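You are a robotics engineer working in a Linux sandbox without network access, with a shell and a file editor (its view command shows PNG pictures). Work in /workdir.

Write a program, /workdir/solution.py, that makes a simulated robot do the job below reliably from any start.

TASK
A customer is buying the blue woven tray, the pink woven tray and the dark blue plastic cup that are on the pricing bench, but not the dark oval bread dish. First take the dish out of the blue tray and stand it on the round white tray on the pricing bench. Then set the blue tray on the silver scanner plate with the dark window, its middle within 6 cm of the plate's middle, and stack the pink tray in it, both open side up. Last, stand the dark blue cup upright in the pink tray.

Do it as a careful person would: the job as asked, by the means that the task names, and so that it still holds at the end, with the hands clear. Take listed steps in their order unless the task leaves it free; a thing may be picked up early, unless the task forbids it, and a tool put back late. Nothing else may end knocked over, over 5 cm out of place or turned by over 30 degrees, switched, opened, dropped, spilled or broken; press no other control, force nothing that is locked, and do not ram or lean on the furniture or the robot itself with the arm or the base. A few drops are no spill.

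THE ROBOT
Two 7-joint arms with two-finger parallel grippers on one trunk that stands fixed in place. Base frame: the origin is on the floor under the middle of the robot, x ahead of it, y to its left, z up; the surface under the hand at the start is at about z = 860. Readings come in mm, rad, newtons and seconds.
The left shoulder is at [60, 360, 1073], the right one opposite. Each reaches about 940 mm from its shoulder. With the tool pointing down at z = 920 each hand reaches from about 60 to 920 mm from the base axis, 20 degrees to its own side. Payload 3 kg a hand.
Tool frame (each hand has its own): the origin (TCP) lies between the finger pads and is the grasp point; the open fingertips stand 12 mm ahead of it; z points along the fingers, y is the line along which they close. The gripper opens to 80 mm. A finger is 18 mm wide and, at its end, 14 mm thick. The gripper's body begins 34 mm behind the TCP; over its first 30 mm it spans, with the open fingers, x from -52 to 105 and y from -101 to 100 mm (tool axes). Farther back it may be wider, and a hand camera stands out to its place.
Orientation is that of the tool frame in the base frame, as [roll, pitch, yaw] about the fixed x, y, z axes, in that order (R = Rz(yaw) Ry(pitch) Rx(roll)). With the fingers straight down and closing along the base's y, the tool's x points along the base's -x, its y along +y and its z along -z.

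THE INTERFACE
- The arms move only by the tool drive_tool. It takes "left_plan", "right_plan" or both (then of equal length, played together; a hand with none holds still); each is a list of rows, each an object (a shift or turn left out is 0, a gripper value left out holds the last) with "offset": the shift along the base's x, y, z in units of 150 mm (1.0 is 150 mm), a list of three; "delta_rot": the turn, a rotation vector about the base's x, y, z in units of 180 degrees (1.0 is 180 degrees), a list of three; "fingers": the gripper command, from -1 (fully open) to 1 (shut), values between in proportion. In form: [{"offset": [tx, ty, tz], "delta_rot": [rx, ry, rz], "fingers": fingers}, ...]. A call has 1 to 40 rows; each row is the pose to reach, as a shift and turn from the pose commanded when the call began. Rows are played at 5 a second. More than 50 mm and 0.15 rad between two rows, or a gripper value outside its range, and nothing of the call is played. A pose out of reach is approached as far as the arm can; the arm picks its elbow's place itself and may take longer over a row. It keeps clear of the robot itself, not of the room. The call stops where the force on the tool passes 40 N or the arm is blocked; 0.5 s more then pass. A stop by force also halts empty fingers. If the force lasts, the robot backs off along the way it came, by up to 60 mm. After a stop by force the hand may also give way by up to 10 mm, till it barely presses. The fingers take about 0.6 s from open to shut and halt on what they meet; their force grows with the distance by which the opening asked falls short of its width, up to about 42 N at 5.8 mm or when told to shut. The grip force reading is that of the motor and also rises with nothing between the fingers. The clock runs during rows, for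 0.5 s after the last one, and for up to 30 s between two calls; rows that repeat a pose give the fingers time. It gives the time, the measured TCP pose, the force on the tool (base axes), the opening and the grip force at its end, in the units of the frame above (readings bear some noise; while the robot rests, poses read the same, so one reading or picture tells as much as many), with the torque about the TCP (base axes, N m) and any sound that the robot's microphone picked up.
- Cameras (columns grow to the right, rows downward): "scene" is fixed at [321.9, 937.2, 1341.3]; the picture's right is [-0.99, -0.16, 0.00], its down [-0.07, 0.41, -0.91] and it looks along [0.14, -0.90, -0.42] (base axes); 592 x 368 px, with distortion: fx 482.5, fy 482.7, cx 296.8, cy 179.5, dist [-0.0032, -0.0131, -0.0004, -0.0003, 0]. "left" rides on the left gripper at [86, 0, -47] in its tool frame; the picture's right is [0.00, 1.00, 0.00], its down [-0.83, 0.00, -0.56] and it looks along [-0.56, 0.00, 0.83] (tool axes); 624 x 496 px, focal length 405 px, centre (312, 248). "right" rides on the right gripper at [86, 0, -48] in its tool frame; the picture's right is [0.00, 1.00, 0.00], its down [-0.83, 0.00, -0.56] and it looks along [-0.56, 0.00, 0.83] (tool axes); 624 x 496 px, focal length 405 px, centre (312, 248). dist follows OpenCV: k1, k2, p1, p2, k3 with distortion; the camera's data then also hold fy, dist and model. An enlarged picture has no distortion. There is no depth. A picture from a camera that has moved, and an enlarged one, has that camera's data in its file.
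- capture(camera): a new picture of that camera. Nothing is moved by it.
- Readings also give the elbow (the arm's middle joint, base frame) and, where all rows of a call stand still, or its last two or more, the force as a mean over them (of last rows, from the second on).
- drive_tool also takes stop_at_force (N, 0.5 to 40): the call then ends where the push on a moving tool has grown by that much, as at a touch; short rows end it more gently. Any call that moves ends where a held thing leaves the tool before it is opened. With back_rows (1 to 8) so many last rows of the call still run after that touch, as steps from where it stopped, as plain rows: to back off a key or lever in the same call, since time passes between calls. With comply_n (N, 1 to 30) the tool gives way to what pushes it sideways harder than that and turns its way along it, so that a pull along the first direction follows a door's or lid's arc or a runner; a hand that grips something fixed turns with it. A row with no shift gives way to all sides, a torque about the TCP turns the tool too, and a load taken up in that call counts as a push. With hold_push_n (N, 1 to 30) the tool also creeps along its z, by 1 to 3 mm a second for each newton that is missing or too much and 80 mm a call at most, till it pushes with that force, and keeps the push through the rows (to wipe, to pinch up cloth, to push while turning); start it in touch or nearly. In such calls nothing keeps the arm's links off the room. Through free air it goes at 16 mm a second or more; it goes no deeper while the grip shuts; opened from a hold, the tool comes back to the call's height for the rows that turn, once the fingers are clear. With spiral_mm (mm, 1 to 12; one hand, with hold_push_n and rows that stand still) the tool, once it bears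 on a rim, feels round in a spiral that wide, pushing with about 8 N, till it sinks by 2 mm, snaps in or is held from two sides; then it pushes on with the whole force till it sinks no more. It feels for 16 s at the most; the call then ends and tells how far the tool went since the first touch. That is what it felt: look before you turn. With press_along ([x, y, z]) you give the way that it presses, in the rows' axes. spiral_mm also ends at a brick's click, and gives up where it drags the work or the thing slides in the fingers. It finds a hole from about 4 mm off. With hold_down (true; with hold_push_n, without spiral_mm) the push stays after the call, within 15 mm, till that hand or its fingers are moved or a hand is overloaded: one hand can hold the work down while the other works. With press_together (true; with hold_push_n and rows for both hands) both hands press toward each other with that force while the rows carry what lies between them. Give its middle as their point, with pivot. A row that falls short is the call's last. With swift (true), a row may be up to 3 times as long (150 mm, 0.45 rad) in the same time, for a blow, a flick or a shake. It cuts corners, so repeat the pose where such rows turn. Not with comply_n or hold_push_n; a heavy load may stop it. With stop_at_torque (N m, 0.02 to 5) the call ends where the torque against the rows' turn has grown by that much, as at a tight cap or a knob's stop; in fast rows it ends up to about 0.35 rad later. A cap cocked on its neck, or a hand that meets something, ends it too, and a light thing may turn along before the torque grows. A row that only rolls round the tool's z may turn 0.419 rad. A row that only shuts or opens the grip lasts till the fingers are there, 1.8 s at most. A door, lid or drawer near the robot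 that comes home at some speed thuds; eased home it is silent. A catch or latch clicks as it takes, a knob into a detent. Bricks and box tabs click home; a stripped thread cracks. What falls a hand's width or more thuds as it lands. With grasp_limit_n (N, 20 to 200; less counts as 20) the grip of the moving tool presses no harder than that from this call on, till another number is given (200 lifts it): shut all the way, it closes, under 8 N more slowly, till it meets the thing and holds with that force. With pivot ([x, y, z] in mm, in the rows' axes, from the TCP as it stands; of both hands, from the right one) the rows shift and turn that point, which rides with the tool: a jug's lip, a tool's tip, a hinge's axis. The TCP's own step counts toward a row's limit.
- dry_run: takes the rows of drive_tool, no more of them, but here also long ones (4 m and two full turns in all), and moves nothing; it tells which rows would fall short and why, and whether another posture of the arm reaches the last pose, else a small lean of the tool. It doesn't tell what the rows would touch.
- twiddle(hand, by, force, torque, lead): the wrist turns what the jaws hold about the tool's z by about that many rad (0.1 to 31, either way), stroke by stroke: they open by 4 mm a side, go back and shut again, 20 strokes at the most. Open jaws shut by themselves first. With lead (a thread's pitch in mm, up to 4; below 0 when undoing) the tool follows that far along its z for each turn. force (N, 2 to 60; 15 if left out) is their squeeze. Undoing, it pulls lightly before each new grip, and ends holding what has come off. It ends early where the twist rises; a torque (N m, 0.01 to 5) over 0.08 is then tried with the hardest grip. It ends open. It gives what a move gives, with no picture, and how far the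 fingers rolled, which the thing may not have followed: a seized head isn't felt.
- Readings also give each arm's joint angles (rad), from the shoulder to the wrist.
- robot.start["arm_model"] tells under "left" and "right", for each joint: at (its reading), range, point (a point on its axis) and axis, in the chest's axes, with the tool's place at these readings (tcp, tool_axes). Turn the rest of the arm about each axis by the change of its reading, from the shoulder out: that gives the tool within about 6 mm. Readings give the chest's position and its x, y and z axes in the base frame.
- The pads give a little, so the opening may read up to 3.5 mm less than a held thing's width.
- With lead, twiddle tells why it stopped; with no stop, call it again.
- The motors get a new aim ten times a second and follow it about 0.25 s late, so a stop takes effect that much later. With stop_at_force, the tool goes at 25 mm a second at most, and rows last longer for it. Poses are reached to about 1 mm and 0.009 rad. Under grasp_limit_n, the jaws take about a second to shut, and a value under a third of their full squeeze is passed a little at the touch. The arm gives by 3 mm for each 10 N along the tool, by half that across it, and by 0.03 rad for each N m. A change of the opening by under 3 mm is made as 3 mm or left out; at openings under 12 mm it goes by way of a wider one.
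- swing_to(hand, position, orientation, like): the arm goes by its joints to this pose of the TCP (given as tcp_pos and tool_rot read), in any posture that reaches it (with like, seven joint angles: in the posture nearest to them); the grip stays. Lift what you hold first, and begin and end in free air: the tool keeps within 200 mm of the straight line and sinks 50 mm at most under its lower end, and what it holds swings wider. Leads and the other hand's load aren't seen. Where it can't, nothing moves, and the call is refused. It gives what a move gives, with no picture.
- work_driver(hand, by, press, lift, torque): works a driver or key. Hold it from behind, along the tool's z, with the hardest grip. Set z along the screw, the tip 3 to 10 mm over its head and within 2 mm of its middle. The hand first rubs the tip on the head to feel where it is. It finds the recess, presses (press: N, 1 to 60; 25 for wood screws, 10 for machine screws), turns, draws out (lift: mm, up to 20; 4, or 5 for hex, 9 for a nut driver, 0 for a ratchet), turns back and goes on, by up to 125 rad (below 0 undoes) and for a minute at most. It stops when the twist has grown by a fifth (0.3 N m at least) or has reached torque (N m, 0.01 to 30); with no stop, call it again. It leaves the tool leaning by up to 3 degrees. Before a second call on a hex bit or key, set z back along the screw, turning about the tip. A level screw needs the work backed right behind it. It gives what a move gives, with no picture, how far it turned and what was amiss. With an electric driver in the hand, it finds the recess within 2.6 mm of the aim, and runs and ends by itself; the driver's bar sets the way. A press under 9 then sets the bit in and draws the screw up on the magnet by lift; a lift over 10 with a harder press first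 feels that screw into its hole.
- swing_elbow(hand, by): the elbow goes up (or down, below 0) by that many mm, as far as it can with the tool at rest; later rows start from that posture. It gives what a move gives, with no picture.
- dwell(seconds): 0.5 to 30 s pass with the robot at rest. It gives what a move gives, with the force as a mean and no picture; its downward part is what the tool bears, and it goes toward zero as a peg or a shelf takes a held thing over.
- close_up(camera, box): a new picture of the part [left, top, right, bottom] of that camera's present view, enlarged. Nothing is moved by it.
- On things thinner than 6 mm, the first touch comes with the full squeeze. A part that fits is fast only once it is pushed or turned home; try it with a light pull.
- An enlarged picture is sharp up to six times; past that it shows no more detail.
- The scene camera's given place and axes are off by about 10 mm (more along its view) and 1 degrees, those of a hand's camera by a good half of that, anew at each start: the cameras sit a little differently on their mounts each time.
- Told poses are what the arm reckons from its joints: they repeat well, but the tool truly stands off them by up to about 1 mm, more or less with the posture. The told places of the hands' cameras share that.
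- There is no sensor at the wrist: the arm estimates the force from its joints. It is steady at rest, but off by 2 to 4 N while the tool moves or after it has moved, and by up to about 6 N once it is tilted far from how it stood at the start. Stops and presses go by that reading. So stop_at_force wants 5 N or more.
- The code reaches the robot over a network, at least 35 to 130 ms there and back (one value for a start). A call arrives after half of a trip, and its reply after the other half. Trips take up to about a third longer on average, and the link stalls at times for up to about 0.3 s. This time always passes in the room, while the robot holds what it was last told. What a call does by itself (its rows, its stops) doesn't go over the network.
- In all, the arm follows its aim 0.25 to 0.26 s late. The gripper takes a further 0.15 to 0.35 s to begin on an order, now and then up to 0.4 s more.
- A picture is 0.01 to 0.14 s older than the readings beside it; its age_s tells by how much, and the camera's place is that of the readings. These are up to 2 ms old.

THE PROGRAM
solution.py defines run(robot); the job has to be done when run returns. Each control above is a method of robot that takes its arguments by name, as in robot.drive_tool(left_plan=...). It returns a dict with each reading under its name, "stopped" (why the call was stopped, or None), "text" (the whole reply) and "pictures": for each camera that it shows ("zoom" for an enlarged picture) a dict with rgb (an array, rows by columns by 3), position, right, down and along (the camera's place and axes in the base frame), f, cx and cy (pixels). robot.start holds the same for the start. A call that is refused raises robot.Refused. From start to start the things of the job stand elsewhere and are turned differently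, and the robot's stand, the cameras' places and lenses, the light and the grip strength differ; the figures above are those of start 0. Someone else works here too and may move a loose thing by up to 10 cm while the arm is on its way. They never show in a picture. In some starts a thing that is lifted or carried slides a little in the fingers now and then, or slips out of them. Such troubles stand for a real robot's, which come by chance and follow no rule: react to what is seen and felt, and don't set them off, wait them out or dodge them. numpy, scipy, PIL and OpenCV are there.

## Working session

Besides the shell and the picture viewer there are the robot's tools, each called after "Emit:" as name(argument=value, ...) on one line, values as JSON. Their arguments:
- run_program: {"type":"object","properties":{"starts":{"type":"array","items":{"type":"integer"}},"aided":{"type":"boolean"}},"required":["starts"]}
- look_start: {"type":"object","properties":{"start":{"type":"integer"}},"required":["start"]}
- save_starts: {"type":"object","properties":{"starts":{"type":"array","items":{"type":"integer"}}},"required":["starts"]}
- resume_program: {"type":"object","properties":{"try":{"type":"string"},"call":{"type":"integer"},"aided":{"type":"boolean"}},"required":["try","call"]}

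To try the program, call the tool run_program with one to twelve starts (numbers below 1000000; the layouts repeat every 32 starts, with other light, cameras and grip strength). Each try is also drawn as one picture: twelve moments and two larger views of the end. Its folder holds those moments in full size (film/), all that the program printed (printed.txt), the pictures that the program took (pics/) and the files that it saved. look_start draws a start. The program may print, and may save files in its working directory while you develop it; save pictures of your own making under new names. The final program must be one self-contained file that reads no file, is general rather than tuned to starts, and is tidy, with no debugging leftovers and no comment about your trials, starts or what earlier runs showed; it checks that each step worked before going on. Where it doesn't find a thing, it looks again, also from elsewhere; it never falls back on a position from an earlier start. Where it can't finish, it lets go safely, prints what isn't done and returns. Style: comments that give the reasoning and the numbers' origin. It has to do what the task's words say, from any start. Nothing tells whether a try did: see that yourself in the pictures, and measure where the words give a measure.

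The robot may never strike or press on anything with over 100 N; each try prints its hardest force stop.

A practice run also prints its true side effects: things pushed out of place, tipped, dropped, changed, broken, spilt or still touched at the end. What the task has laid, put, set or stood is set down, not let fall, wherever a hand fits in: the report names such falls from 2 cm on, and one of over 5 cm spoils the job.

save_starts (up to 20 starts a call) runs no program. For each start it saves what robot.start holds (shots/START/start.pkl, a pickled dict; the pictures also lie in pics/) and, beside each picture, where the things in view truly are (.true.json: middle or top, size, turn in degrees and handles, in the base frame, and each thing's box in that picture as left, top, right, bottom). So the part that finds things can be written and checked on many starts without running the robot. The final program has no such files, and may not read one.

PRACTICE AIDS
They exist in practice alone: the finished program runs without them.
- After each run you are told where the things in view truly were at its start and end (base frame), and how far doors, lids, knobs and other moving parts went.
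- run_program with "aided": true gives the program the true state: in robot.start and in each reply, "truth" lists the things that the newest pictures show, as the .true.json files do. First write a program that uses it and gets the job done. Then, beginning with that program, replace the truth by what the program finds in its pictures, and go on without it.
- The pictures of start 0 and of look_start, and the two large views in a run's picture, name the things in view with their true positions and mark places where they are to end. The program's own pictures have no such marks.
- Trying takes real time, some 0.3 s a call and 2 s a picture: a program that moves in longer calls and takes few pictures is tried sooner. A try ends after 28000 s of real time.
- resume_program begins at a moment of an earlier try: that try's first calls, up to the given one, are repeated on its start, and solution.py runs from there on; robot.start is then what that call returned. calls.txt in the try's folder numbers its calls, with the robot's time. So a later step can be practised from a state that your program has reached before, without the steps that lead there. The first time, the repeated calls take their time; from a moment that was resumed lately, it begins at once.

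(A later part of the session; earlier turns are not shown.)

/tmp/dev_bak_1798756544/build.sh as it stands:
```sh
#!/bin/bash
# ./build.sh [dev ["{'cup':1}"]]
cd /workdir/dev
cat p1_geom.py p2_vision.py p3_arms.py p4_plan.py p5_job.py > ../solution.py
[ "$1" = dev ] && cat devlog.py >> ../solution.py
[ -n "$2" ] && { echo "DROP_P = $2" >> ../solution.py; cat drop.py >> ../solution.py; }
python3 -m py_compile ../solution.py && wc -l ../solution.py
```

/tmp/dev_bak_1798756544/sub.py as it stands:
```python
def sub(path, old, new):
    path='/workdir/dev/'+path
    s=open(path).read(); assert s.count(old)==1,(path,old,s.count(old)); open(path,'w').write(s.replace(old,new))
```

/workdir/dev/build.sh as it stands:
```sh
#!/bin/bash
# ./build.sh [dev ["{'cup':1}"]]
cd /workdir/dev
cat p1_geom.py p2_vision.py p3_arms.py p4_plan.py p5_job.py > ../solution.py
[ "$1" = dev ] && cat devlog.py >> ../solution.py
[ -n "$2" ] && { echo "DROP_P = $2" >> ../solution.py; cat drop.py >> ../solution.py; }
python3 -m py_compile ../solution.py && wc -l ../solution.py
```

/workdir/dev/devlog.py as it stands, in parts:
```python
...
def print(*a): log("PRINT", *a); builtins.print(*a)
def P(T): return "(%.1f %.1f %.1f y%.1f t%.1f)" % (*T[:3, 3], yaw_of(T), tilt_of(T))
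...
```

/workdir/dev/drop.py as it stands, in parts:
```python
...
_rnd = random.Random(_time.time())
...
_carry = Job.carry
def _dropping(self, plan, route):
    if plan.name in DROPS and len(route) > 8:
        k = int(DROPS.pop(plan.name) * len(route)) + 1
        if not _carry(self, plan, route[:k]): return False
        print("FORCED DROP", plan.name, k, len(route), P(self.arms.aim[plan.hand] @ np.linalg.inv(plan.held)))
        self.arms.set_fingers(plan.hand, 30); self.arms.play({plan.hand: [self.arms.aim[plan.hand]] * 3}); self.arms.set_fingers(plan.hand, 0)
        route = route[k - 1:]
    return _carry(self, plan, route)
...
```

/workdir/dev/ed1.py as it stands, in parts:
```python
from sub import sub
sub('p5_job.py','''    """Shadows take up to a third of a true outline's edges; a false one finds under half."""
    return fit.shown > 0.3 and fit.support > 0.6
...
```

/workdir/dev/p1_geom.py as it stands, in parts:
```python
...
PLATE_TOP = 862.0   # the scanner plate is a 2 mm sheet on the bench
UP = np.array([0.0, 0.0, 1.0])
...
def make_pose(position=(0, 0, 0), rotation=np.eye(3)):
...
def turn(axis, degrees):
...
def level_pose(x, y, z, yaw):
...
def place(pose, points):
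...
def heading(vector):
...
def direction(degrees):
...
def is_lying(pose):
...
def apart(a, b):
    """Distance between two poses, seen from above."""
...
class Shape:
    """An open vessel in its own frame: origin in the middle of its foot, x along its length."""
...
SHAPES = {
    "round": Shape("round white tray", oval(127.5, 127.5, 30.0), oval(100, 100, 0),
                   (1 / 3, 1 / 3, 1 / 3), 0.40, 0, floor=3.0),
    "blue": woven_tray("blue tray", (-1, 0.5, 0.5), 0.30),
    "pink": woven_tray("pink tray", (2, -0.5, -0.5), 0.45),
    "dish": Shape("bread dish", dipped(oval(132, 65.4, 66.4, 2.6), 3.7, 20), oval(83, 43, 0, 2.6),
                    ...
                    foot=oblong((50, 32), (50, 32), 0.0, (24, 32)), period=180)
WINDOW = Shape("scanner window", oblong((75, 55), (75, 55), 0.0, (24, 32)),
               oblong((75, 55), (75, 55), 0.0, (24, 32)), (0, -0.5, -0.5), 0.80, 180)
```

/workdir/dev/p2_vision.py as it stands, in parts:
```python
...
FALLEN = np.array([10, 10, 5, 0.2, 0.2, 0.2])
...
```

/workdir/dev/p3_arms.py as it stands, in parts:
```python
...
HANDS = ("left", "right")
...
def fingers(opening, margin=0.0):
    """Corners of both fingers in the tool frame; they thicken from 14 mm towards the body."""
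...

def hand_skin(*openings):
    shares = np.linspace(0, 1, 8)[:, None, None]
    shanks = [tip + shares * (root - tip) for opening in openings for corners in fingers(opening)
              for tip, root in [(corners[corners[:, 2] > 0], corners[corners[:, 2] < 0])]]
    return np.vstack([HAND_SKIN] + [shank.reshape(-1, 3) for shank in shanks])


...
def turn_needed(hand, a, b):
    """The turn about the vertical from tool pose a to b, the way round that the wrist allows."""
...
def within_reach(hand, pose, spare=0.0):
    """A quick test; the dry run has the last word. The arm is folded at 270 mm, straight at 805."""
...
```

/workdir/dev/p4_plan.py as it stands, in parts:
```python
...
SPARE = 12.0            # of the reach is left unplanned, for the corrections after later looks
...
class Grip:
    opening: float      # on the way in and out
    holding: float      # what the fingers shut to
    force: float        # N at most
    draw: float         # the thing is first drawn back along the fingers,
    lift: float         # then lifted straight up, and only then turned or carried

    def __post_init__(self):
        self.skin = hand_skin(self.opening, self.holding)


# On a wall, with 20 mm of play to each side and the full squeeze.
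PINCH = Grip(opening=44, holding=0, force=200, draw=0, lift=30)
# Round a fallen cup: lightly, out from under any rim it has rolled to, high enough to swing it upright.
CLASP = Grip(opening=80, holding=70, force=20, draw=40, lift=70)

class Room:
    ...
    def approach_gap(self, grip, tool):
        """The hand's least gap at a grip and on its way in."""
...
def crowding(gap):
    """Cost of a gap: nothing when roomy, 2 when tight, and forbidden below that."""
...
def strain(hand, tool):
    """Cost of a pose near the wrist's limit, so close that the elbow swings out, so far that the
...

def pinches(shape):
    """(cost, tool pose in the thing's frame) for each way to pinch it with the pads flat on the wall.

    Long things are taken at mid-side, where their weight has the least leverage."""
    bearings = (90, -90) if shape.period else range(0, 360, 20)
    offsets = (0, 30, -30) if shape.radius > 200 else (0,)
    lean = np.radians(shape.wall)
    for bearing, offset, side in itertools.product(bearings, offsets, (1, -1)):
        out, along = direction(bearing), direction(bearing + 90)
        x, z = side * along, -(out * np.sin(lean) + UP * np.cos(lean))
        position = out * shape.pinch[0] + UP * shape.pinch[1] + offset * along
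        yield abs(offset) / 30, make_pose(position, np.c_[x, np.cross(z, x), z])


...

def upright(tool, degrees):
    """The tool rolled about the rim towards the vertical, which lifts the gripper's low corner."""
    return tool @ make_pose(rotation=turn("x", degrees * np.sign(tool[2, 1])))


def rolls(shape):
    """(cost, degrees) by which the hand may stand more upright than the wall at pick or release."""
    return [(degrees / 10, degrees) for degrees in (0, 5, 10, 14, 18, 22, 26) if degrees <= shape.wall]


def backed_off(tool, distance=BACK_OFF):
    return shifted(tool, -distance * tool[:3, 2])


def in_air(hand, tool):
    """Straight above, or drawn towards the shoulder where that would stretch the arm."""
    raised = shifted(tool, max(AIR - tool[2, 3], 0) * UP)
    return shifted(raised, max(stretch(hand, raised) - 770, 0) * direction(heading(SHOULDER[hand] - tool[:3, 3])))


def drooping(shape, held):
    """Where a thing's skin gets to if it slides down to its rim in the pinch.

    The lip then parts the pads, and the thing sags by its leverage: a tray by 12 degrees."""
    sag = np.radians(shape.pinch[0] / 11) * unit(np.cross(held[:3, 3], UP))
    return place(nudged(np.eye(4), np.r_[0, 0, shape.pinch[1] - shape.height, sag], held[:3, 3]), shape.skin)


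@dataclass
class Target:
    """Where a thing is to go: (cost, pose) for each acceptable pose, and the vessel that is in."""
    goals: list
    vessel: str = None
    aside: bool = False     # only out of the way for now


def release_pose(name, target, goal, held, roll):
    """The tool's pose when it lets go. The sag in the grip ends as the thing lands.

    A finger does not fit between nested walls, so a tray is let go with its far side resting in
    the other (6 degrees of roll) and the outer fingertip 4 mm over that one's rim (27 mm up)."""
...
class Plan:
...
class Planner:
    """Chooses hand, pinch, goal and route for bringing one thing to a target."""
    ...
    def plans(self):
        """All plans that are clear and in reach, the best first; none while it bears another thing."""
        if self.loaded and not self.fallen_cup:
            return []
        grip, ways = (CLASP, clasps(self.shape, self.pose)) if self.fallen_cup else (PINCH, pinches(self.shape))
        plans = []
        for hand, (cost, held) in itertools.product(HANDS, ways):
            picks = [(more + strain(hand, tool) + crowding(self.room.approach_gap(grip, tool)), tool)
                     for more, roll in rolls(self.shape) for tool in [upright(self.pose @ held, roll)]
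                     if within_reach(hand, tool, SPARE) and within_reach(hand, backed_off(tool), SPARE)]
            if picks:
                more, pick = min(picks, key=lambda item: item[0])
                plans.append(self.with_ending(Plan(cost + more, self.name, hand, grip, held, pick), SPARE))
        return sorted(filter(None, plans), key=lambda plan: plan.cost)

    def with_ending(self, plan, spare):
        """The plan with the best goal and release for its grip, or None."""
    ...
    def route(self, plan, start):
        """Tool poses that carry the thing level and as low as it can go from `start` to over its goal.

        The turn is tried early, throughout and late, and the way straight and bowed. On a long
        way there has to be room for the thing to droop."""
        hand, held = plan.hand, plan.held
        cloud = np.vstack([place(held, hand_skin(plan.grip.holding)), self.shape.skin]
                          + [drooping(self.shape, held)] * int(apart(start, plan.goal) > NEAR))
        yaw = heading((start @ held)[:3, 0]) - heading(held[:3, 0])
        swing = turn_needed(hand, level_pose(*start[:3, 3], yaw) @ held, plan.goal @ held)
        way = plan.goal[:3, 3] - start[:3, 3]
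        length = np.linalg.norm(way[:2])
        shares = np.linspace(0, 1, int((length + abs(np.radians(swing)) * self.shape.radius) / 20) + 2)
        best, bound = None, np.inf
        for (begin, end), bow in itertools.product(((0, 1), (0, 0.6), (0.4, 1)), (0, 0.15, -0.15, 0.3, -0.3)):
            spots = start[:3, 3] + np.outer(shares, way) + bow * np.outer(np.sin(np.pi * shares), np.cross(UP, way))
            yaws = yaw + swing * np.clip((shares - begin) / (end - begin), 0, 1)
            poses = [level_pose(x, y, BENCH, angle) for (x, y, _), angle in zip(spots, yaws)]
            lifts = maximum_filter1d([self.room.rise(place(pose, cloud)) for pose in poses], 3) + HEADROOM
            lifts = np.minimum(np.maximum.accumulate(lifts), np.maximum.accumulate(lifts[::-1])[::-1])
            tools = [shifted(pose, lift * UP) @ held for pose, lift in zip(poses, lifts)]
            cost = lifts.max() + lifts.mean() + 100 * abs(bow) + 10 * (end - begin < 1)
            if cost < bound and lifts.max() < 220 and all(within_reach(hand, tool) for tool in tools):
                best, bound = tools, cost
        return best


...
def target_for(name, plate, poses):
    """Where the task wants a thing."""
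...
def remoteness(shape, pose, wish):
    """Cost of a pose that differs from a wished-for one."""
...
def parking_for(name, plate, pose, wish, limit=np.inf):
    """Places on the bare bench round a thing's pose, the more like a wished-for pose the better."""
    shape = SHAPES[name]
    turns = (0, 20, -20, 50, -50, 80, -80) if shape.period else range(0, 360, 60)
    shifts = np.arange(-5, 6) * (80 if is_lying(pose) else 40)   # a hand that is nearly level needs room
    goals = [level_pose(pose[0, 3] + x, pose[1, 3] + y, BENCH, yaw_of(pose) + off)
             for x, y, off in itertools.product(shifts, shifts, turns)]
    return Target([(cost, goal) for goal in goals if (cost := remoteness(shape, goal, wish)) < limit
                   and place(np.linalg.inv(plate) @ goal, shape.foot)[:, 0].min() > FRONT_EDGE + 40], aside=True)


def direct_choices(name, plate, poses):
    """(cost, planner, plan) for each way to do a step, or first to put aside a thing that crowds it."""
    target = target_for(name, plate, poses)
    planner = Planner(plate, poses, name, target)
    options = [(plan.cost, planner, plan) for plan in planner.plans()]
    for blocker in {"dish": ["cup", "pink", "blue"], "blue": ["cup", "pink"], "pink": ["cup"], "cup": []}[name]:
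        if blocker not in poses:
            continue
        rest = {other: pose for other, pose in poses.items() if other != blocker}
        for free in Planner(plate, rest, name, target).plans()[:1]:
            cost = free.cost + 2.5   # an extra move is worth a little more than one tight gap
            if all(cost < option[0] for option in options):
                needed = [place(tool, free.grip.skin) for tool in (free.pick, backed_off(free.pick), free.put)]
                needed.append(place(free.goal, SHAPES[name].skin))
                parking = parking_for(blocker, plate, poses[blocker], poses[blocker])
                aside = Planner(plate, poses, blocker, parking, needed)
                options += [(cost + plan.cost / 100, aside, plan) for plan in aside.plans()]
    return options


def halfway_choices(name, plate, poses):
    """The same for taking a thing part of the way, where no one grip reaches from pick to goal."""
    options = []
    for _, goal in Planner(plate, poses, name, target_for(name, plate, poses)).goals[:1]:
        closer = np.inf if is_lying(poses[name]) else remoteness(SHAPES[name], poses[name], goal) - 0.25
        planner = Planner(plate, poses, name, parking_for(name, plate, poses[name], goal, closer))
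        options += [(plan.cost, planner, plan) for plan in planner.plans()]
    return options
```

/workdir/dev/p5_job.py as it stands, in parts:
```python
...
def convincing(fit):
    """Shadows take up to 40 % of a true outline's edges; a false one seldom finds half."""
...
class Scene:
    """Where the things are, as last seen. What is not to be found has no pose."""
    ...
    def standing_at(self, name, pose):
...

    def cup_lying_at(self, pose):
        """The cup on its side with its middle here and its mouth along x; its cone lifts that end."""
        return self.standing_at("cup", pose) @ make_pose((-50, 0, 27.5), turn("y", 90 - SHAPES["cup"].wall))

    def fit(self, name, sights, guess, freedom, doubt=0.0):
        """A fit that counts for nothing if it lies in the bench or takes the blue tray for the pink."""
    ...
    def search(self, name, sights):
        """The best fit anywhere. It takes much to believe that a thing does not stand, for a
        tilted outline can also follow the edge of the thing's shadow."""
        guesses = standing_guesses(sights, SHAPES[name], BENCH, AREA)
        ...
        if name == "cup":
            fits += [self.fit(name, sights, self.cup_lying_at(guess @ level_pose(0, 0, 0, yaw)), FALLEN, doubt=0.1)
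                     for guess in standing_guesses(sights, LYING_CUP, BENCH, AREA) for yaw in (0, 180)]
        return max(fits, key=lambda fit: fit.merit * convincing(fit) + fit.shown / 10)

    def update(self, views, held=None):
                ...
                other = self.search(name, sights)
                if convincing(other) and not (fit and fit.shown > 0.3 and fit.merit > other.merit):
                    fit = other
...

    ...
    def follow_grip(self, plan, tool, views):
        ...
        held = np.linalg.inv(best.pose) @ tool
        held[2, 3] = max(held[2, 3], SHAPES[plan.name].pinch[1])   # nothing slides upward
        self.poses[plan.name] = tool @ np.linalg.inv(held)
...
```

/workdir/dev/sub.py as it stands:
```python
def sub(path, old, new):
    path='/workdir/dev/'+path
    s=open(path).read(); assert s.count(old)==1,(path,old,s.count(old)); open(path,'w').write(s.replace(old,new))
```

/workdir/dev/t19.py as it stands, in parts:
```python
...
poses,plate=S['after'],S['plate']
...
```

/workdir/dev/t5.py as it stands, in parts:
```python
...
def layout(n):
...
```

```bash
cd /workdir/dev; cat > ed2.py <<'EOF'
from sub import sub
sub('p5_job.py', "if convincing(other) and not (fit and fit.shown > 0.3 and fit.merit > other.merit):", "if convincing(other) and not (fit and fit.merit > other.merit):")
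sub('p5_job.py', '''    def cup_lying_at(self, pose):
        """The cup on its side with its middle here and its mouth along x; its cone lifts that end."""
        return self.standing_at("cup", pose) @ make_pose((-50, 0, 27.5), turn("y", 90 - SHAPES["cup"].wall))

''', '')
sub('p5_job.py', '''            fits += [self.fit(name, sights, self.cup_lying_at(guess @ level_pose(0, 0, 0, yaw)), FALLEN, doubt=0.1)
                     for guess in standing_guesses(sights, LYING_CUP, BENCH, AREA) for yaw in (0, 180)]
''', '''            spots = [self.standing_at(name, guess) for guess in standing_guesses(sights, LYING_CUP, BENCH, AREA)]
            fits += [self.fit(name, sights, spot @ level_pose(0, 0, 0, yaw) @ ON_ITS_SIDE, FALLEN, doubt=0.1)
                     for spot in spots for yaw in (0, 180)]
''')
sub('p5_job.py', "held[2, 3] = max(held[2, 3], SHAPES[plan.name].pinch[1])   # nothing slides upward", "held[2, 3] = max(held[2, 3], min(plan.held[2, 3], SHAPES[plan.name].pinch[1]))   # nothing slides upward")
sub('p1_geom.py', '''WINDOW = Shape(''', '''ON_ITS_SIDE = make_pose((-50, 0, 27.5), turn("y", 90 - SHAPES["cup"].wall))   # the cup in that frame, mouth along x
WINDOW = Shape(''')
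sub('p3_arms.py', '''def hand_skin(*openings):''', '''def hand_skin(*openings, margin=0.0):''')
sub('p3_arms.py', '''for opening in openings for corners in fingers(opening)''', '''for opening in openings for corners in fingers(opening, margin)''')
sub('p4_plan.py', '''    lift: float         # then lifted straight up, and only then turned or carried

    def __post_init__(self):
        self.skin = hand_skin(self.opening, self.holding)
''', '''    lift: float         # then lifted straight up, and only then turned or carried
    brush: float = 0.0  # the fingers may come this much closer to things than the rest of the hand

    def __post_init__(self):
        self.skin = hand_skin(self.opening, self.holding, margin=-self.brush)
''')
sub('p4_plan.py', '''CLASP = Grip(opening=80, holding=70, force=20, draw=40, lift=70)''', '''CLASP = Grip(opening=80, holding=70, force=20, draw=40, lift=70, brush=4)''')
s=open('p4_plan.py').read()
a=s.index('def pinches(shape):'); b=s.index('def backed_off(')
s=s[:a]+'''def upright(tool, degrees):
    """The tool rolled about the rim towards the vertical, which lifts the gripper's low corner."""
    return tool @ make_pose(rotation=turn("x", degrees * np.sign(tool[2, 1])))


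def rolls(shape):
    """(cost, degrees) by which the hand may stand more upright than the wall at pick or release."""
    return [(degrees / 10, degrees) for degrees in (0, 5, 10, 14, 18, 22, 26) if degrees <= shape.wall]


def pinches(shape, pose):
    """Each way to pinch a thing with the pads flat on its wall, as a list of variants: (cost, tool
    pose in the thing's frame once it is held, tool pose for the pick).

    Long things are taken at mid-side, where their weight has the least leverage."""
    bearings = (90, -90) if shape.period else range(0, 360, 20)
    offsets = (0, 30, -30) if shape.radius > 200 else (0,)
    lean = np.radians(shape.wall)
    for bearing, offset, side in itertools.product(bearings, offsets, (1, -1)):
        out, along = direction(bearing), direction(bearing + 90)
        x, z = side * along, -(out * np.sin(lean) + UP * np.cos(lean))
        position = out * shape.pinch[0] + UP * shape.pinch[1] + offset * along
        held = make_pose(position, np.c_[x, np.cross(z, x), z])
        yield [(abs(offset) / 30 + cost, held, upright(pose @ held, roll)) for cost, roll in rolls(shape)]


def clasps(shape, pose, leans):
    """The same for the cup on its side, taken round its body near the end that the hand leans to.

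    The more the hand leans towards the mouth now, the less it leans once the cup stands. With the
    TCP 8 mm over the cup's axis, the gripper's body clears that end. Rolled round the axis, the
    hand gets a finger between the cup and a wall; at 28 degrees the other one is 5 mm off the floor."""
    for lean, side in itertools.product(leans, (1, -1)):
        z = -turn("y", -lean)[:, 0]
        over = make_pose((shape.height - 13 if lean > 0 else 25) * UP - 8 * z,
                         np.c_[np.cross(side * direction(90), z), side * direction(90), z])
        yield [((45 - lean + abs(roll)) / 20, held, pose @ held) for roll in (0, 15, -15, 28, -28)
               for held in [level_pose(0, 0, 0, heading(pose[2, :3]) + roll) @ over]]


'''+s[b:]
open('p4_plan.py','w').write(s)
sub('p4_plan.py', '''        grip, ways = (CLASP, clasps(self.shape, self.pose)) if self.fallen_cup else (PINCH, pinches(self.shape))
        plans = []
        for hand, (cost, held) in itertools.product(HANDS, ways):
            picks = [(more + strain(hand, tool) + crowding(self.room.approach_gap(grip, tool)), tool)
                     for more, roll in rolls(self.shape) for tool in [upright(self.pose @ held, roll)]
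                     if within_reach(hand, tool, SPARE) and within_reach(hand, backed_off(tool), SPARE)]
            if picks:
                more, pick = min(picks, key=lambda item: item[0])
                plans.append(self.with_ending(Plan(cost + more, self.name, hand, grip, held, pick), SPARE))
''', '''        grip, ways = PINCH, pinches(self.shape, self.pose)
        if self.fallen_cup:
            stays_lying = any(is_lying(goal) for _, goal in self.goals)
            grip, ways = CLASP, clasps(self.shape, self.pose, range(45, -46 if stays_lying else 0, -10))
        plans = []
        for hand, variants in itertools.product(HANDS, ways):
            picks = [Plan(cost + strain(hand, pick) + crowding(self.room.approach_gap(grip, pick)),
                          self.name, hand, grip, held, pick) for cost, held, pick in variants
                     if within_reach(hand, pick, SPARE) and within_reach(hand, backed_off(pick), SPARE)]
            if picks:
                plans.append(self.with_ending(min(picks, key=lambda plan: plan.cost), SPARE))
''')
sub('p4_plan.py', '''        yaw = heading((start @ held)[:3, 0]) - heading(held[:3, 0])
        swing = turn_needed(hand, level_pose(*start[:3, 3], yaw) @ held, plan.goal @ held)
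''', '''        stance = make_pose(rotation=plan.goal[:3, :3])
        yaw = heading((start @ held)[:3, 0]) - heading((stance @ held)[:3, 0])
        swing = turn_needed(hand, level_pose(*start[:3, 3], yaw) @ stance @ held, plan.goal @ held)
''')
sub('p4_plan.py', "poses = [level_pose(x, y, BENCH, angle) for (x, y, _), angle in zip(spots, yaws)]", "poses = [level_pose(x, y, BENCH, angle) @ stance for (x, y, _), angle in zip(spots, yaws)]")
sub('p4_plan.py', '''    shifts = np.arange(-5, 6) * (80 if is_lying(pose) else 40)   # a hand that is nearly level needs room
''', '''    shifts = range(-200, 201, 40)
''')
sub('p4_plan.py', '''def direct_choices(''', '''def relaying_for(plate, pose):
    """Places for the fallen cup on either side of the trays, its mouth best towards the robot."""
    spots = [(abs(off) / 30, plate @ level_pose(x, side * y, BENCH - PLATE_TOP, 180 + off) @ ON_ITS_SIDE)
             for x, y, side, off in itertools.product((-100, -200), (360, 440), (1, -1), (0, 40, -40, 80, -80))]
    return Target([(cost + apart(spot, pose) / 300, spot @ level_pose(0, 0, 0, roll))
                   for cost, spot in spots for roll in range(0, 360, 30)], aside=True)


def direct_choices(''')
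s=open('p4_plan.py').read()
a=s.index('def halfway_choices(')
s=s[:a]+'''def halfway_choices(name, plate, poses):
    """The same for taking a thing part of the way, where no one grip reaches from pick to goal."""
    pose, goals = poses[name], Planner(plate, poses, name, target_for(name, plate, poses)).goals
    if name == "cup" and is_lying(pose):
        target = relaying_for(plate, pose)
    elif goals:
        wish = goals[0][1]
        closer = np.inf if is_lying(pose) else remoteness(SHAPES[name], pose, wish) - 0.25
        target = parking_for(name, plate, pose, wish, closer)
    else:
        return []
    planner = Planner(plate, poses, name, target)
    return [(plan.cost, planner, plan) for plan in planner.plans()]
'''
open('p4_plan.py','w').write(s)
EOF
python ed2.py; cat > t21.py <<'EOF'
# lying-cup planning statistics
__name__='x'
exec(open('/workdir/dev/t5.py').read())
rng=np.random.default_rng(int(sys.argv[1]))
def best(plate,T):
    for ch in (direct_choices,halfway_choices):
        O=sorted(ch('cup',plate,T),key=lambda o:o[0])
        o=next((o for o in O if o[1].route(o[2],T['cup'])),None)
        if o: return ch.__name__[:4],o[2]
    return None,None
def wallgap(T,p):
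    q=place(np.linalg.inv(T['pink'])@p,SHAPES['cup'].corners); h=q[:,2]/61
    return min((140+h*62-np.abs(q[:,0])).min(),(100+h*33-np.abs(q[:,1])).min())
for k in range(int(sys.argv[2])):
    T=layout(int(rng.integers(32)))
    if len(T)<6: continue
    plate=T.pop('plate'); T['dish']=target_for('dish',plate,T).goals[0][1]
    T['blue']=Planner(plate,T,'blue',target_for('blue',plate,T)).plans()[0].goal; T['pink']=T['blue']@level_pose(0,0,5,0)
    sc=Scene(plate); sc.poses=T; inside=k%3
    while 1:
        at=T['pink']@level_pose(rng.uniform(-130,130),rng.uniform(-90,90),0,rng.uniform(0,360)) if inside else level_pose(rng.uniform(350,800),rng.uniform(200,500),0,rng.uniform(0,360))
        T['cup']=sc.standing_at('cup',at)@ON_ITS_SIDE@level_pose(0,0,0,rng.uniform(0,360))
        if inside: T['cup'][2,3]=T['pink'][2,3]+4+27.5
        g=wallgap(T,T['cup'])
        if not inside or (inside==1 and g>0) or 0<g<3: break
    t=time.time(); msg=''; start=P(T['cup'])+' h%.0f g%.0f'%(heading(T['cup'][:3,2]),g)
    for _ in range(3):
        how,p=best(plate,T)
        if not p: msg+=' NONE'; break
        msg+=' | %s %s c%.1f z%.0f lean%.0f'%(how,p.hand,p.cost,p.held[2,3],np.degrees(np.arcsin(-p.held[2,2])))
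        if how=='dire': break
        T['cup']=p.goal
    print(['out','in','wall'][inside],start,msg,'%.0fs'%(time.time()-t),flush=True)
EOF
nproc; for s in 1 2 3 4; do (OMP_NUM_THREADS=1 timeout 500 python t21.py $s 15 > /tmp/t21_$s.txt 2>&1 &) ; done; sleep 240; cat /tmp/t21_*.txt | sort; python t19.py 024_start221 200 cup; python t19.py 020_start114 999 cup
```

```text
2
              ~~~~~~~~~~~~~~~~~~~~~~~~~~~~~~~~~~~~~~~~~~~~~~~~~~~~~~~~~~^^^
              ~~~~~~~~~~~~~~~~~~~~~~~~~~~~~~~~~~~~~~~~~~~~~~~~~~~~~~~~~~^^^
    T['blue']=Planner(plate,T,'blue',target_for('blue',plate,T)).plans()[0].goal; T['pink']=T['blue']@level_pose(0,0,5,0)
    T['blue']=Planner(plate,T,'blue',target_for('blue',plate,T)).plans()[0].goal; T['pink']=T['blue']@level_pose(0,0,5,0)
  File "/workdir/dev/t21.py", line 18, in <module>
  File "/workdir/dev/t21.py", line 18, in <module>
IndexError: list index out of range
IndexError: list index out of range
Traceback (most recent call last):
Traceback (most recent call last):
in (659.5 -138.4 898.5 y179.5 t84.5) h80 g19  | half left c3.7 z87 lean5 | dire left c2.1 z92 lean45 9s
in (667.0 -79.2 898.5 y-58.6 t84.5) h36 g4  | half right c4.5 z87 lean5 | dire right c2.0 z92 lean45 8s
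in (669.2 -84.2 898.5 y-108.0 t84.5) h-17 g52  | dire right c4.3 z90 lean25 4s
in (674.8 -89.1 898.5 y3.4 t84.5) h-98 g1  | half right c4.5 z90 lean25 | dire right c2.0 z92 lean45 11s
in (687.5 -175.3 898.5 y-18.0 t84.5) h64 g19  | dire right c4.1 z90 lean25 8s
in (699.7 -34.7 898.5 y75.5 t84.5) h-14 g30  | dire right c6.2 z89 lean15 4s
in (704.6 -2.5 898.5 y101.6 t84.5) h16 g10  | half left c4.1 z24 lean-5 | dire left c1.9 z92 lean45 11s
in (734.0 -88.1 898.5 y16.2 t84.5) h-78 g5  | half right c4.1 z87 lean5 | dire right c1.6 z92 lean45 5s
in (750.5 -22.0 898.5 y82.0 t84.5) h-179 g22  | half left c2.8 z89 lean15 | dire left c2.0 z92 lean45 16s
in (751.3 -101.9 898.5 y77.7 t84.5) h167 g42  | half right c2.9 z91 lean35 | dire right c1.8 z92 lean45 14s
in (769.1 -95.0 898.5 y87.9 t84.5) h178 g41  | half right c1.4 z92 lean45 | dire right c1.6 z92 lean45 13s
in (774.8 72.9 898.5 y-21.6 t84.5) h-107 g23  | dire left c3.0 z91 lean35 5s
in (798.2 -87.6 898.5 y-159.3 t84.5) h110 g15  | dire right c2.8 z91 lean35 6s
in (810.3 -100.7 898.5 y144.7 t84.5) h57 g10  | half right c4.8 z24 lean-5 | half right c0.1 z92 lean45 | half right c0.1 z92 lean45 12s
in (811.1 -114.3 898.5 y-163.9 t84.5) h-71 g29  | dire right c4.0 z90 lean25 4s
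in (823.4 -231.3 898.5 y-131.6 t84.5) h110 g25  | half right c4.5 z24 lean-5 | half right c0.6 z91 lean35 | half right c0.6 z91 lean35 20s
in (824.9 -3.2 898.5 y12.6 t84.5) h-91 g27  | half right c3.5 z90 lean25 | half right c0.1 z92 lean45 | half right c0.1 z92 lean45 21s
in (832.2 -173.9 898.5 y148.2 t84.5) h-120 g27  | half right c3.4 z87 lean5 | half right c0.6 z91 lean35 | half right c0.6 z91 lean35 16s
in (851.2 -220.2 898.5 y-101.1 t84.5) h149 g14  | half right c2.9 z90 lean25 | half right c0.4 z92 lean45 | half right c0.4 z92 lean45 21s
out (388.0 300.5 887.5 y141.5 t84.5) h-117 g-325  | dire left c3.1 z91 lean35 7s
out (441.7 381.9 887.5 y-99.3 t84.5) h-10 g-409  | half left c1.4 z92 lean45 | dire left c2.1 z92 lean45 19s
out (442.4 417.0 887.5 y-64.4 t84.5) h33 g-401  | half left c1.4 z92 lean45 | dire left c1.8 z92 lean45 15s
out (455.7 435.3 887.5 y-154.5 t84.5) h-71 g-318  | dire left c1.5 z92 lean45 5s
out (498.6 385.2 887.5 y154.0 t84.5) h-100 g-400  | dire left c2.0 z92 lean45 7s
out (500.0 465.1 887.5 y-68.5 t84.5) h-150 g-390  | dire left c3.6 z90 lean25 6s
out (505.0 247.9 887.5 y104.0 t84.5) h16 g-203  | dire left c1.7 z92 lean45 4s
out (522.8 376.9 887.5 y121.5 t84.5) h39 g-468  | dire left c2.2 z92 lean45 3s
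out (536.4 468.6 887.5 y-67.7 t84.5) h29 g-431  | dire left c1.5 z92 lean45 4s
out (581.9 311.9 887.5 y160.0 t84.5) h-111 g-228  | dire left c3.6 z90 lean25 8s
out (593.1 181.4 887.5 y141.4 t84.5) h56 g-188  | dire left c1.6 z92 lean45 4s
out (604.6 213.7 887.5 y-25.2 t84.5) h65 g-277  | dire left c2.0 z92 lean45 3s
out (630.1 209.1 887.5 y-113.8 t84.5) h88 g-334  | dire left c2.3 z92 lean45 4s
out (662.4 435.7 887.5 y118.8 t84.5) h-148 g-364  | dire left c1.7 z92 lean45 4s
out (665.8 525.9 887.5 y-160.5 t84.5) h-75 g-441  | half left c1.4 z91 lean35 | dire left c1.8 z92 lean45 11s
out (713.1 243.5 887.5 y-3.7 t84.5) h96 g-362  | dire left c2.3 z92 lean45 4s
out (730.3 259.1 887.5 y73.8 t84.5) h-18 g-285  | half left c2.8 z87 lean5 | dire left c2.2 z92 lean45 11s
out (731.4 336.4 887.5 y20.2 t84.5) h109 g-352  | dire left c1.9 z92 lean45 4s
out (791.5 417.5 887.5 y78.5 t84.5) h139 g-361  | half left c1.2 z91 lean35 | half left c0.2 z92 lean45 | half left c0.2 z92 lean45 16s
out (798.4 381.4 887.5 y116.1 t84.5) h-141 g-353  | half left c0.5 z92 lean45 | half left c0.0 z92 lean45 | half left c0.0 z92 lean45 20s
wall (553.2 -171.8 898.5 y101.6 t84.5) h14 g0  | dire right c1.8 z91 lean35 9s
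wall (629.3 83.3 898.5 y-105.5 t84.5) h-15 g1  | dire right c5.0 z90 lean25 8s
wall (641.8 11.2 898.5 y-160.8 t84.5) h-69 g3  | dire right c2.7 z91 lean35 5s
wall (645.9 22.9 898.5 y-94.6 t84.5) h-13 g2  | dire right c4.4 z89 lean15 6s
wall (653.4 62.9 898.5 y-108.7 t84.5) h9 g2  | half left c4.5 z87 lean5 | dire left c1.8 z92 lean45 14s
wall (699.7 -166.2 898.5 y96.3 t84.5) h5 g0  | half right c3.7 z87 lean5 | dire right c1.9 z92 lean45 5s
wall (701.1 -294.3 898.5 y-143.3 t84.5) h119 g2  | dire right c4.4 z91 lean35 5s
wall (727.2 -231.8 898.5 y63.3 t84.5) h-28 g3  | half right c4.0 z24 lean-5 | half right c0.6 z91 lean35 | half right c0.6 z91 lean35 16s
wall (743.0 -220.7 898.5 y179.0 t84.5) h89 g3  | dire right c5.4 z90 lean25 8s
wall (745.5 -215.3 898.5 y18.3 t84.5) h-136 g0  | half right c3.6 z24 lean-5 | half right c0.6 z91 lean35 | half right c0.6 z91 lean35 16s
wall (759.0 -221.1 898.5 y-47.9 t84.5) h32 g0  | half right c4.9 z24 lean-5 | dire right c1.8 z92 lean45 9s
wall (777.3 -240.9 898.5 y-75.5 t84.5) h-168 g1  | half right c2.6 z90 lean25 | dire right c2.1 z91 lean35 14s
wall (797.9 -80.5 898.5 y1.3 t84.5) h94 g1  | half right c6.8 z24 lean-5 | dire right c1.8 z92 lean45 10s
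wall (824.6 -24.9 898.5 y-109.5 t84.5) h156 g1  | half left c2.2 z91 lean35 | dire left c1.8 z92 lean45 18s
wall (825.4 -113.8 898.5 y51.4 t84.5) h-41 g2  | half right c5.2 z23 lean-15 | half right c0.4 z92 lean45 | half right c0.4 z92 lean45 14s
wall (837.6 -141.8 898.5 y59.6 t84.5) h162 g0  | half right c2.2 z91 lean35 | dire right c2.0 z92 lean45 12s
wall (858.1 -66.5 898.5 y-3.9 t84.5) h84 g2  NONE 2s
wall (860.2 -230.3 898.5 y45.9 t84.5) h154 g1  | half right c2.9 z90 lean25 | half right c0.4 z92 lean45 | half right c0.4 z92 lean45 20s
{'cup': '(700.3 -15.4 897.9 y24.6 t86.2)', 'dish': '(361.2 -127.0 863.0 y90.1 t0.0)', 'pink': '(669.2 -165.4 867.0 y-74.9 t0.0)', 'blue': '(673.7 -164.5 862.0 y-74.7 t0.0)', 'round': '(382.8 -128.3 860.0 y0.0 t0.0)'}
loaded False goals 300
dish False
pink False
blue False
round False
right 5.6 (734.0 -98.1 910.2 y-53.6 t145.7) (667.9 -158.3 958.9 y-79.7 t115.0) True
right 6.1 (733.3 -97.0 910.6 y-58.5 t150.2) (679.6 -201.3 957.6 y-79.7 t105.0) True
right 6.2 (734.0 -98.1 910.2 y126.4 t145.7) (664.5 -159.9 958.9 y130.3 t115.0) True
3 10
{'cup': '(737.1 82.6 899.2 y76.3 t84.7)', 'dish': '(461.8 1.9 863.0 y89.9 t0.0)', 'pink': '(796.1 0.4 867.0 y90.1 t0.0)', 'blue': '(796.8 -0.2 862.0 y90.0 t0.0)', 'round': '(467.6 1.6 860.0 y0.0 t0.0)'}
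loaded False goals 300
dish False
pink False
blue False
round False
0 4
```

```bash
cd /workdir/dev; cat > t24.py <<'EOF'
# which re-laid poses allow a direct stand-up
__name__='x'
exec(open('/workdir/dev/t5.py').read())
for k in map(int,sys.argv[1:]):
    T=layout(k); plate=T.pop('plate'); T['dish']=target_for('dish',plate,T).goals[0][1]
    T['blue']=Planner(plate,T,'blue',target_for('blue',plate,T)).goals[0][1]; T['pink']=T['blue']@level_pose(0,0,5,0)
    print(k,P(plate),P(T['pink']))
    for x,y in ((-200,400),(-200,-400),(-80,400)):
        row=[]
        for h in range(0,360,45):
            T['cup']=plate@level_pose(x,y,-2,h)@ON_ITS_SIDE
            pl=Planner(plate,T,'cup',target_for('cup',plate,T)); O=pl.plans()
            o=next((o for o in O if pl.route(o,T['cup'])),None)
            row.append('%d:%d/%s'%(h,len(O),'%.1f'%o.cost if o else '-'))
        print(x,y,*row,flush=True)
EOF
python - <<'EOF'
__name__='x'
exec(open('/workdir/dev/t5.py').read())
for k in range(32):
    T=layout(k); print(k,T['plate'][:2,3].round() if 'plate' in T else None,end='; ')
EOF
```

```text
0 [710. -50.]; 1 [ 660. -150.]; 2 [ 710. -100.]; 3 [ 760. -100.]; 4 [ 710. -100.]; 5 [ 760. -150.]; 6 [ 710. -100.]; 7 [ 760. -100.]; 8 [ 710. -100.]; 9 [ 760. -100.]; 10 [ 710. -100.]; 11 [ 710. -100.]; 12 [ 660. -150.]; 13 [ 660. -100.]; 14 [760. -50.]; 15 [ 710. -150.]; 16 [710. -50.]; 17 [760. -50.]; 18 [810.   0.]; 19 [ 710. -100.]; 20 [ 760. -150.]; 21 [ 760. -150.]; 22 [ 660. -150.]; 23 [710. -50.]; 24 [ 760. -100.]; 25 [710. -50.]; 26 [760. -50.]; 27 [ 710. -150.]; 28 [ 710. -100.]; 29 [ 660. -150.]; 30 [ 710. -150.]; 31 [ 760. -100.]; 
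```

```bash
cd /workdir/dev; (OMP_NUM_THREADS=1 timeout 550 python t24.py 18 1 > /tmp/a.txt 2>&1 &); OMP_NUM_THREADS=1 timeout 550 python t24.py 5 14 > /tmp/b.txt 2>&1; sleep 15; cat /tmp/a.txt /tmp/b.txt
```

```text
18 (810.0 0.0 862.0 y0.0 t0.0) (810.0 0.0 867.0 y-90.0 t0.0)
-200 400 0:6/1.5 45:6/1.7 90:6/1.8 135:6/2.2 180:6/1.7 225:8/1.6 270:7/1.4 315:6/1.4
-200 -400 0:6/1.5 45:6/1.4 90:7/1.4 135:8/1.6 180:6/1.7 225:6/2.2 270:6/1.8 315:6/1.7
-80 400 0:1/5.0 45:5/2.7 90:6/1.8 135:6/- 180:6/- 225:6/- 270:6/1.4 315:5/2.7
1 (660.0 -150.0 862.0 y0.0 t0.0) (690.0 -150.0 867.0 y90.0 t0.0)
-200 400 0:10/4.2 45:6/2.2 90:7/2.6 135:8/3.6 180:11/4.1 225:12/1.9 270:9/1.8 315:12/-
-200 -400 0:6/1.5 45:6/1.4 90:6/1.3 135:6/2.5 180:3/2.4 225:6/2.0 270:6/1.4 315:6/1.4
-80 400 0:6/2.3 45:6/2.2 90:6/2.3 135:8/2.8 180:12/2.1 225:12/1.9 270:10/1.8 315:12/1.9
5 (760.0 -150.0 862.0 y0.0 t0.0) (760.0 -150.0 867.0 y-90.0 t0.0)
-200 400 0:7/2.0 45:6/2.2 90:6/2.3 135:8/2.8 180:12/2.2 225:12/2.1 270:10/1.9 315:11/1.9
-200 -400 0:6/1.5 45:6/1.4 90:6/1.3 135:6/1.5 180:6/2.1 225:6/2.1 270:6/1.4 315:6/1.4
-80 400 0:3/3.1 45:6/2.2 90:6/2.3 135:6/- 180:12/- 225:11/2.1 270:11/1.9 315:5/2.3
14 (760.0 -50.0 862.0 y0.0 t0.0) (760.0 -50.0 867.0 y-90.0 t0.0)
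-200 400 0:6/1.7 45:6/1.8 90:6/2.0 135:5/2.4 180:12/1.9 225:12/1.6 270:9/1.5 315:10/1.5
-200 -400 0:6/1.5 45:6/1.4 90:6/1.3 135:7/1.5 180:6/1.9 225:6/2.2 270:6/1.6 315:6/1.5
-80 400 0:3/2.8 45:6/2.1 90:6/2.0 135:5/- 180:6/- 225:7/1.6 270:7/1.5 315:6/2.0
```

```bash
cd /workdir/dev; cat > ed2.py <<'EOF'
from sub import sub
sub('p4_plan.py', '''    """Places for the fallen cup on either side of the trays, its mouth best towards the robot."""
    spots = [(abs(off) / 30, plate @ level_pose(x, side * y, BENCH - PLATE_TOP, 180 + off) @ ON_ITS_SIDE)
             for x, y, side, off in itertools.product((-100, -200), (360, 440), (1, -1), (0, 40, -40, 80, -80))]
''', '''    """Places for the fallen cup to lie beside the trays. Crosswise, a hand can lean to either end."""
    spots = [(abs(off) / 30, plate @ level_pose(x, side * y, BENCH - PLATE_TOP, yaw + off) @ ON_ITS_SIDE)
             for x, y, side, yaw, off in itertools.product((-180, -240), (360, 420), (1, -1), (90, -90), (0, 30, -30))]
''')
EOF
python ed2.py; sed -i "s/T\['blue'\]=Planner(plate,T,'blue',target_for('blue',plate,T)).plans()\[0\].goal/T['blue']=Planner(plate,T,'blue',target_for('blue',plate,T)).goals[0][1]/" t21.py; (OMP_NUM_THREADS=1 timeout 500 python t21.py 1 30 > /tmp/t21_1.txt 2>&1 &); OMP_NUM_THREADS=1 timeout 500 python t21.py 2 30 > /tmp/t21_2.txt 2>&1; sleep 30; cat /tmp/t21_[12].txt | sort | awk '{ $2="";$3="";$4="";$5="";$6=""; print}' | cut -c1-140
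```

```text
~~~~~~~~~~~~~~~~~~~~~~~~~~~~~~~~~~~~~~~~~~~~~~~~~~~~~~~~^^^     
~~~~~~~~~~~~~~~~~~~~~~~~~~~~~~~~~~~~~~~~~~~~~~~~~~~~~~~~^^^     
T['blue']=Planner(plate,T,'blue',target_for('blue',plate,T)).goals[0][1];     
T['blue']=Planner(plate,T,'blue',target_for('blue',plate,T)).goals[0][1];     
File     
File     
IndexError:     
IndexError:     
Traceback     
Traceback     
in      h-70 g15 | dire right c2.6 z91 lean35 2s
in      h73 g23 | dire right c1.8 z91 lean35 3s
in      h-13 g42 | dire right c5.5 z90 lean25 2s
in      h-108 g19 | dire right c5.1 z89 lean15 2s
in      h102 g5 | dire right c6.6 z89 lean15 2s
in      h-70 g25 | dire right c1.6 z92 lean45 2s
in      h9 g10 | half left c3.9 z24 lean-5 | dire left c2.1 z92 lean45 5s
in      h57 g10 | half right c4.1 z24 lean-5 | dire right c1.8 z91 lean35 5s
in      h-144 g4 | half right c3.7 z87 lean5 | dire right c1.4 z92 lean45 5s
in      h-120 g27 | half right c3.3 z87 lean5 | dire right c1.4 z92 lean45 4s
out      h-117 g-340 | dire left c3.2 z91 lean35 3s
out      h-10 g-409 | half left c0.7 z92 lean45 | dire left c1.8 z92 lean45 8s
out      h33 g-401 | half left c0.6 z92 lean45 | dire left c2.0 z92 lean45 6s
out      h-71 g-294 | dire left c1.5 z92 lean45 3s
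out      h-100 g-400 | dire left c1.9 z92 lean45 3s
out      h39 g-468 | dire left c2.2 z92 lean45 2s
out      h56 g-188 | dire left c1.8 z92 lean45 2s
out      h88 g-329 | dire left c2.3 z92 lean45 2s
out      h-18 g-286 | half left c3.0 z87 lean5 | dire left c2.3 z91 lean35 5s
out      h139 g-361 | half left c1.6 z91 lean35 | dire left c1.8 z92 lean45 4s
wall      h14 g0 | dire right c1.8 z91 lean35 4s
wall      h12 g1 | dire right c3.2 z90 lean25 4s
wall      h-140 g0 | half left c3.7 z89 lean15 | dire left c1.9 z92 lean45 7s
wall      h178 g0 | half left c3.4 z87 lean5 | dire left c2.1 z92 lean45 8s
wall      h-33 g1 | half left c5.7 z24 lean-5 | dire left c2.1 z92 lean45 5s
wall      h-171 g2 | half right c3.8 z90 lean25 | dire right c1.8 z91 lean35 6s
wall      h152 g3 | half left c4.1 z89 lean15 | dire left c2.4 z91 lean35 6s
wall      h165 g1 | half right c2.8 z91 lean35 | dire right c1.8 z91 lean35 6s
wall      h119 g3 | half right c3.0 z91 lean35 | dire right c1.9 z91 lean35 6s
```

```bash
cd /workdir/dev; python - <<'EOF'
from sub import sub
sub('drop.py', "        if not _carry(self, plan, route[:k])", """        if plan.name == "cup":
            zs = np.array([p[2, 3] for p in route]); k = np.flatnonzero(zs > zs.max() - 8)[-1] + 1 - _rnd.choice((1, 2, 2, 3, 3, 4))
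        if not _carry(self, plan, route[:k])""")
EOF
./build.sh dev "dict(cup=1)"
```

```text
1540 ../solution.py
```

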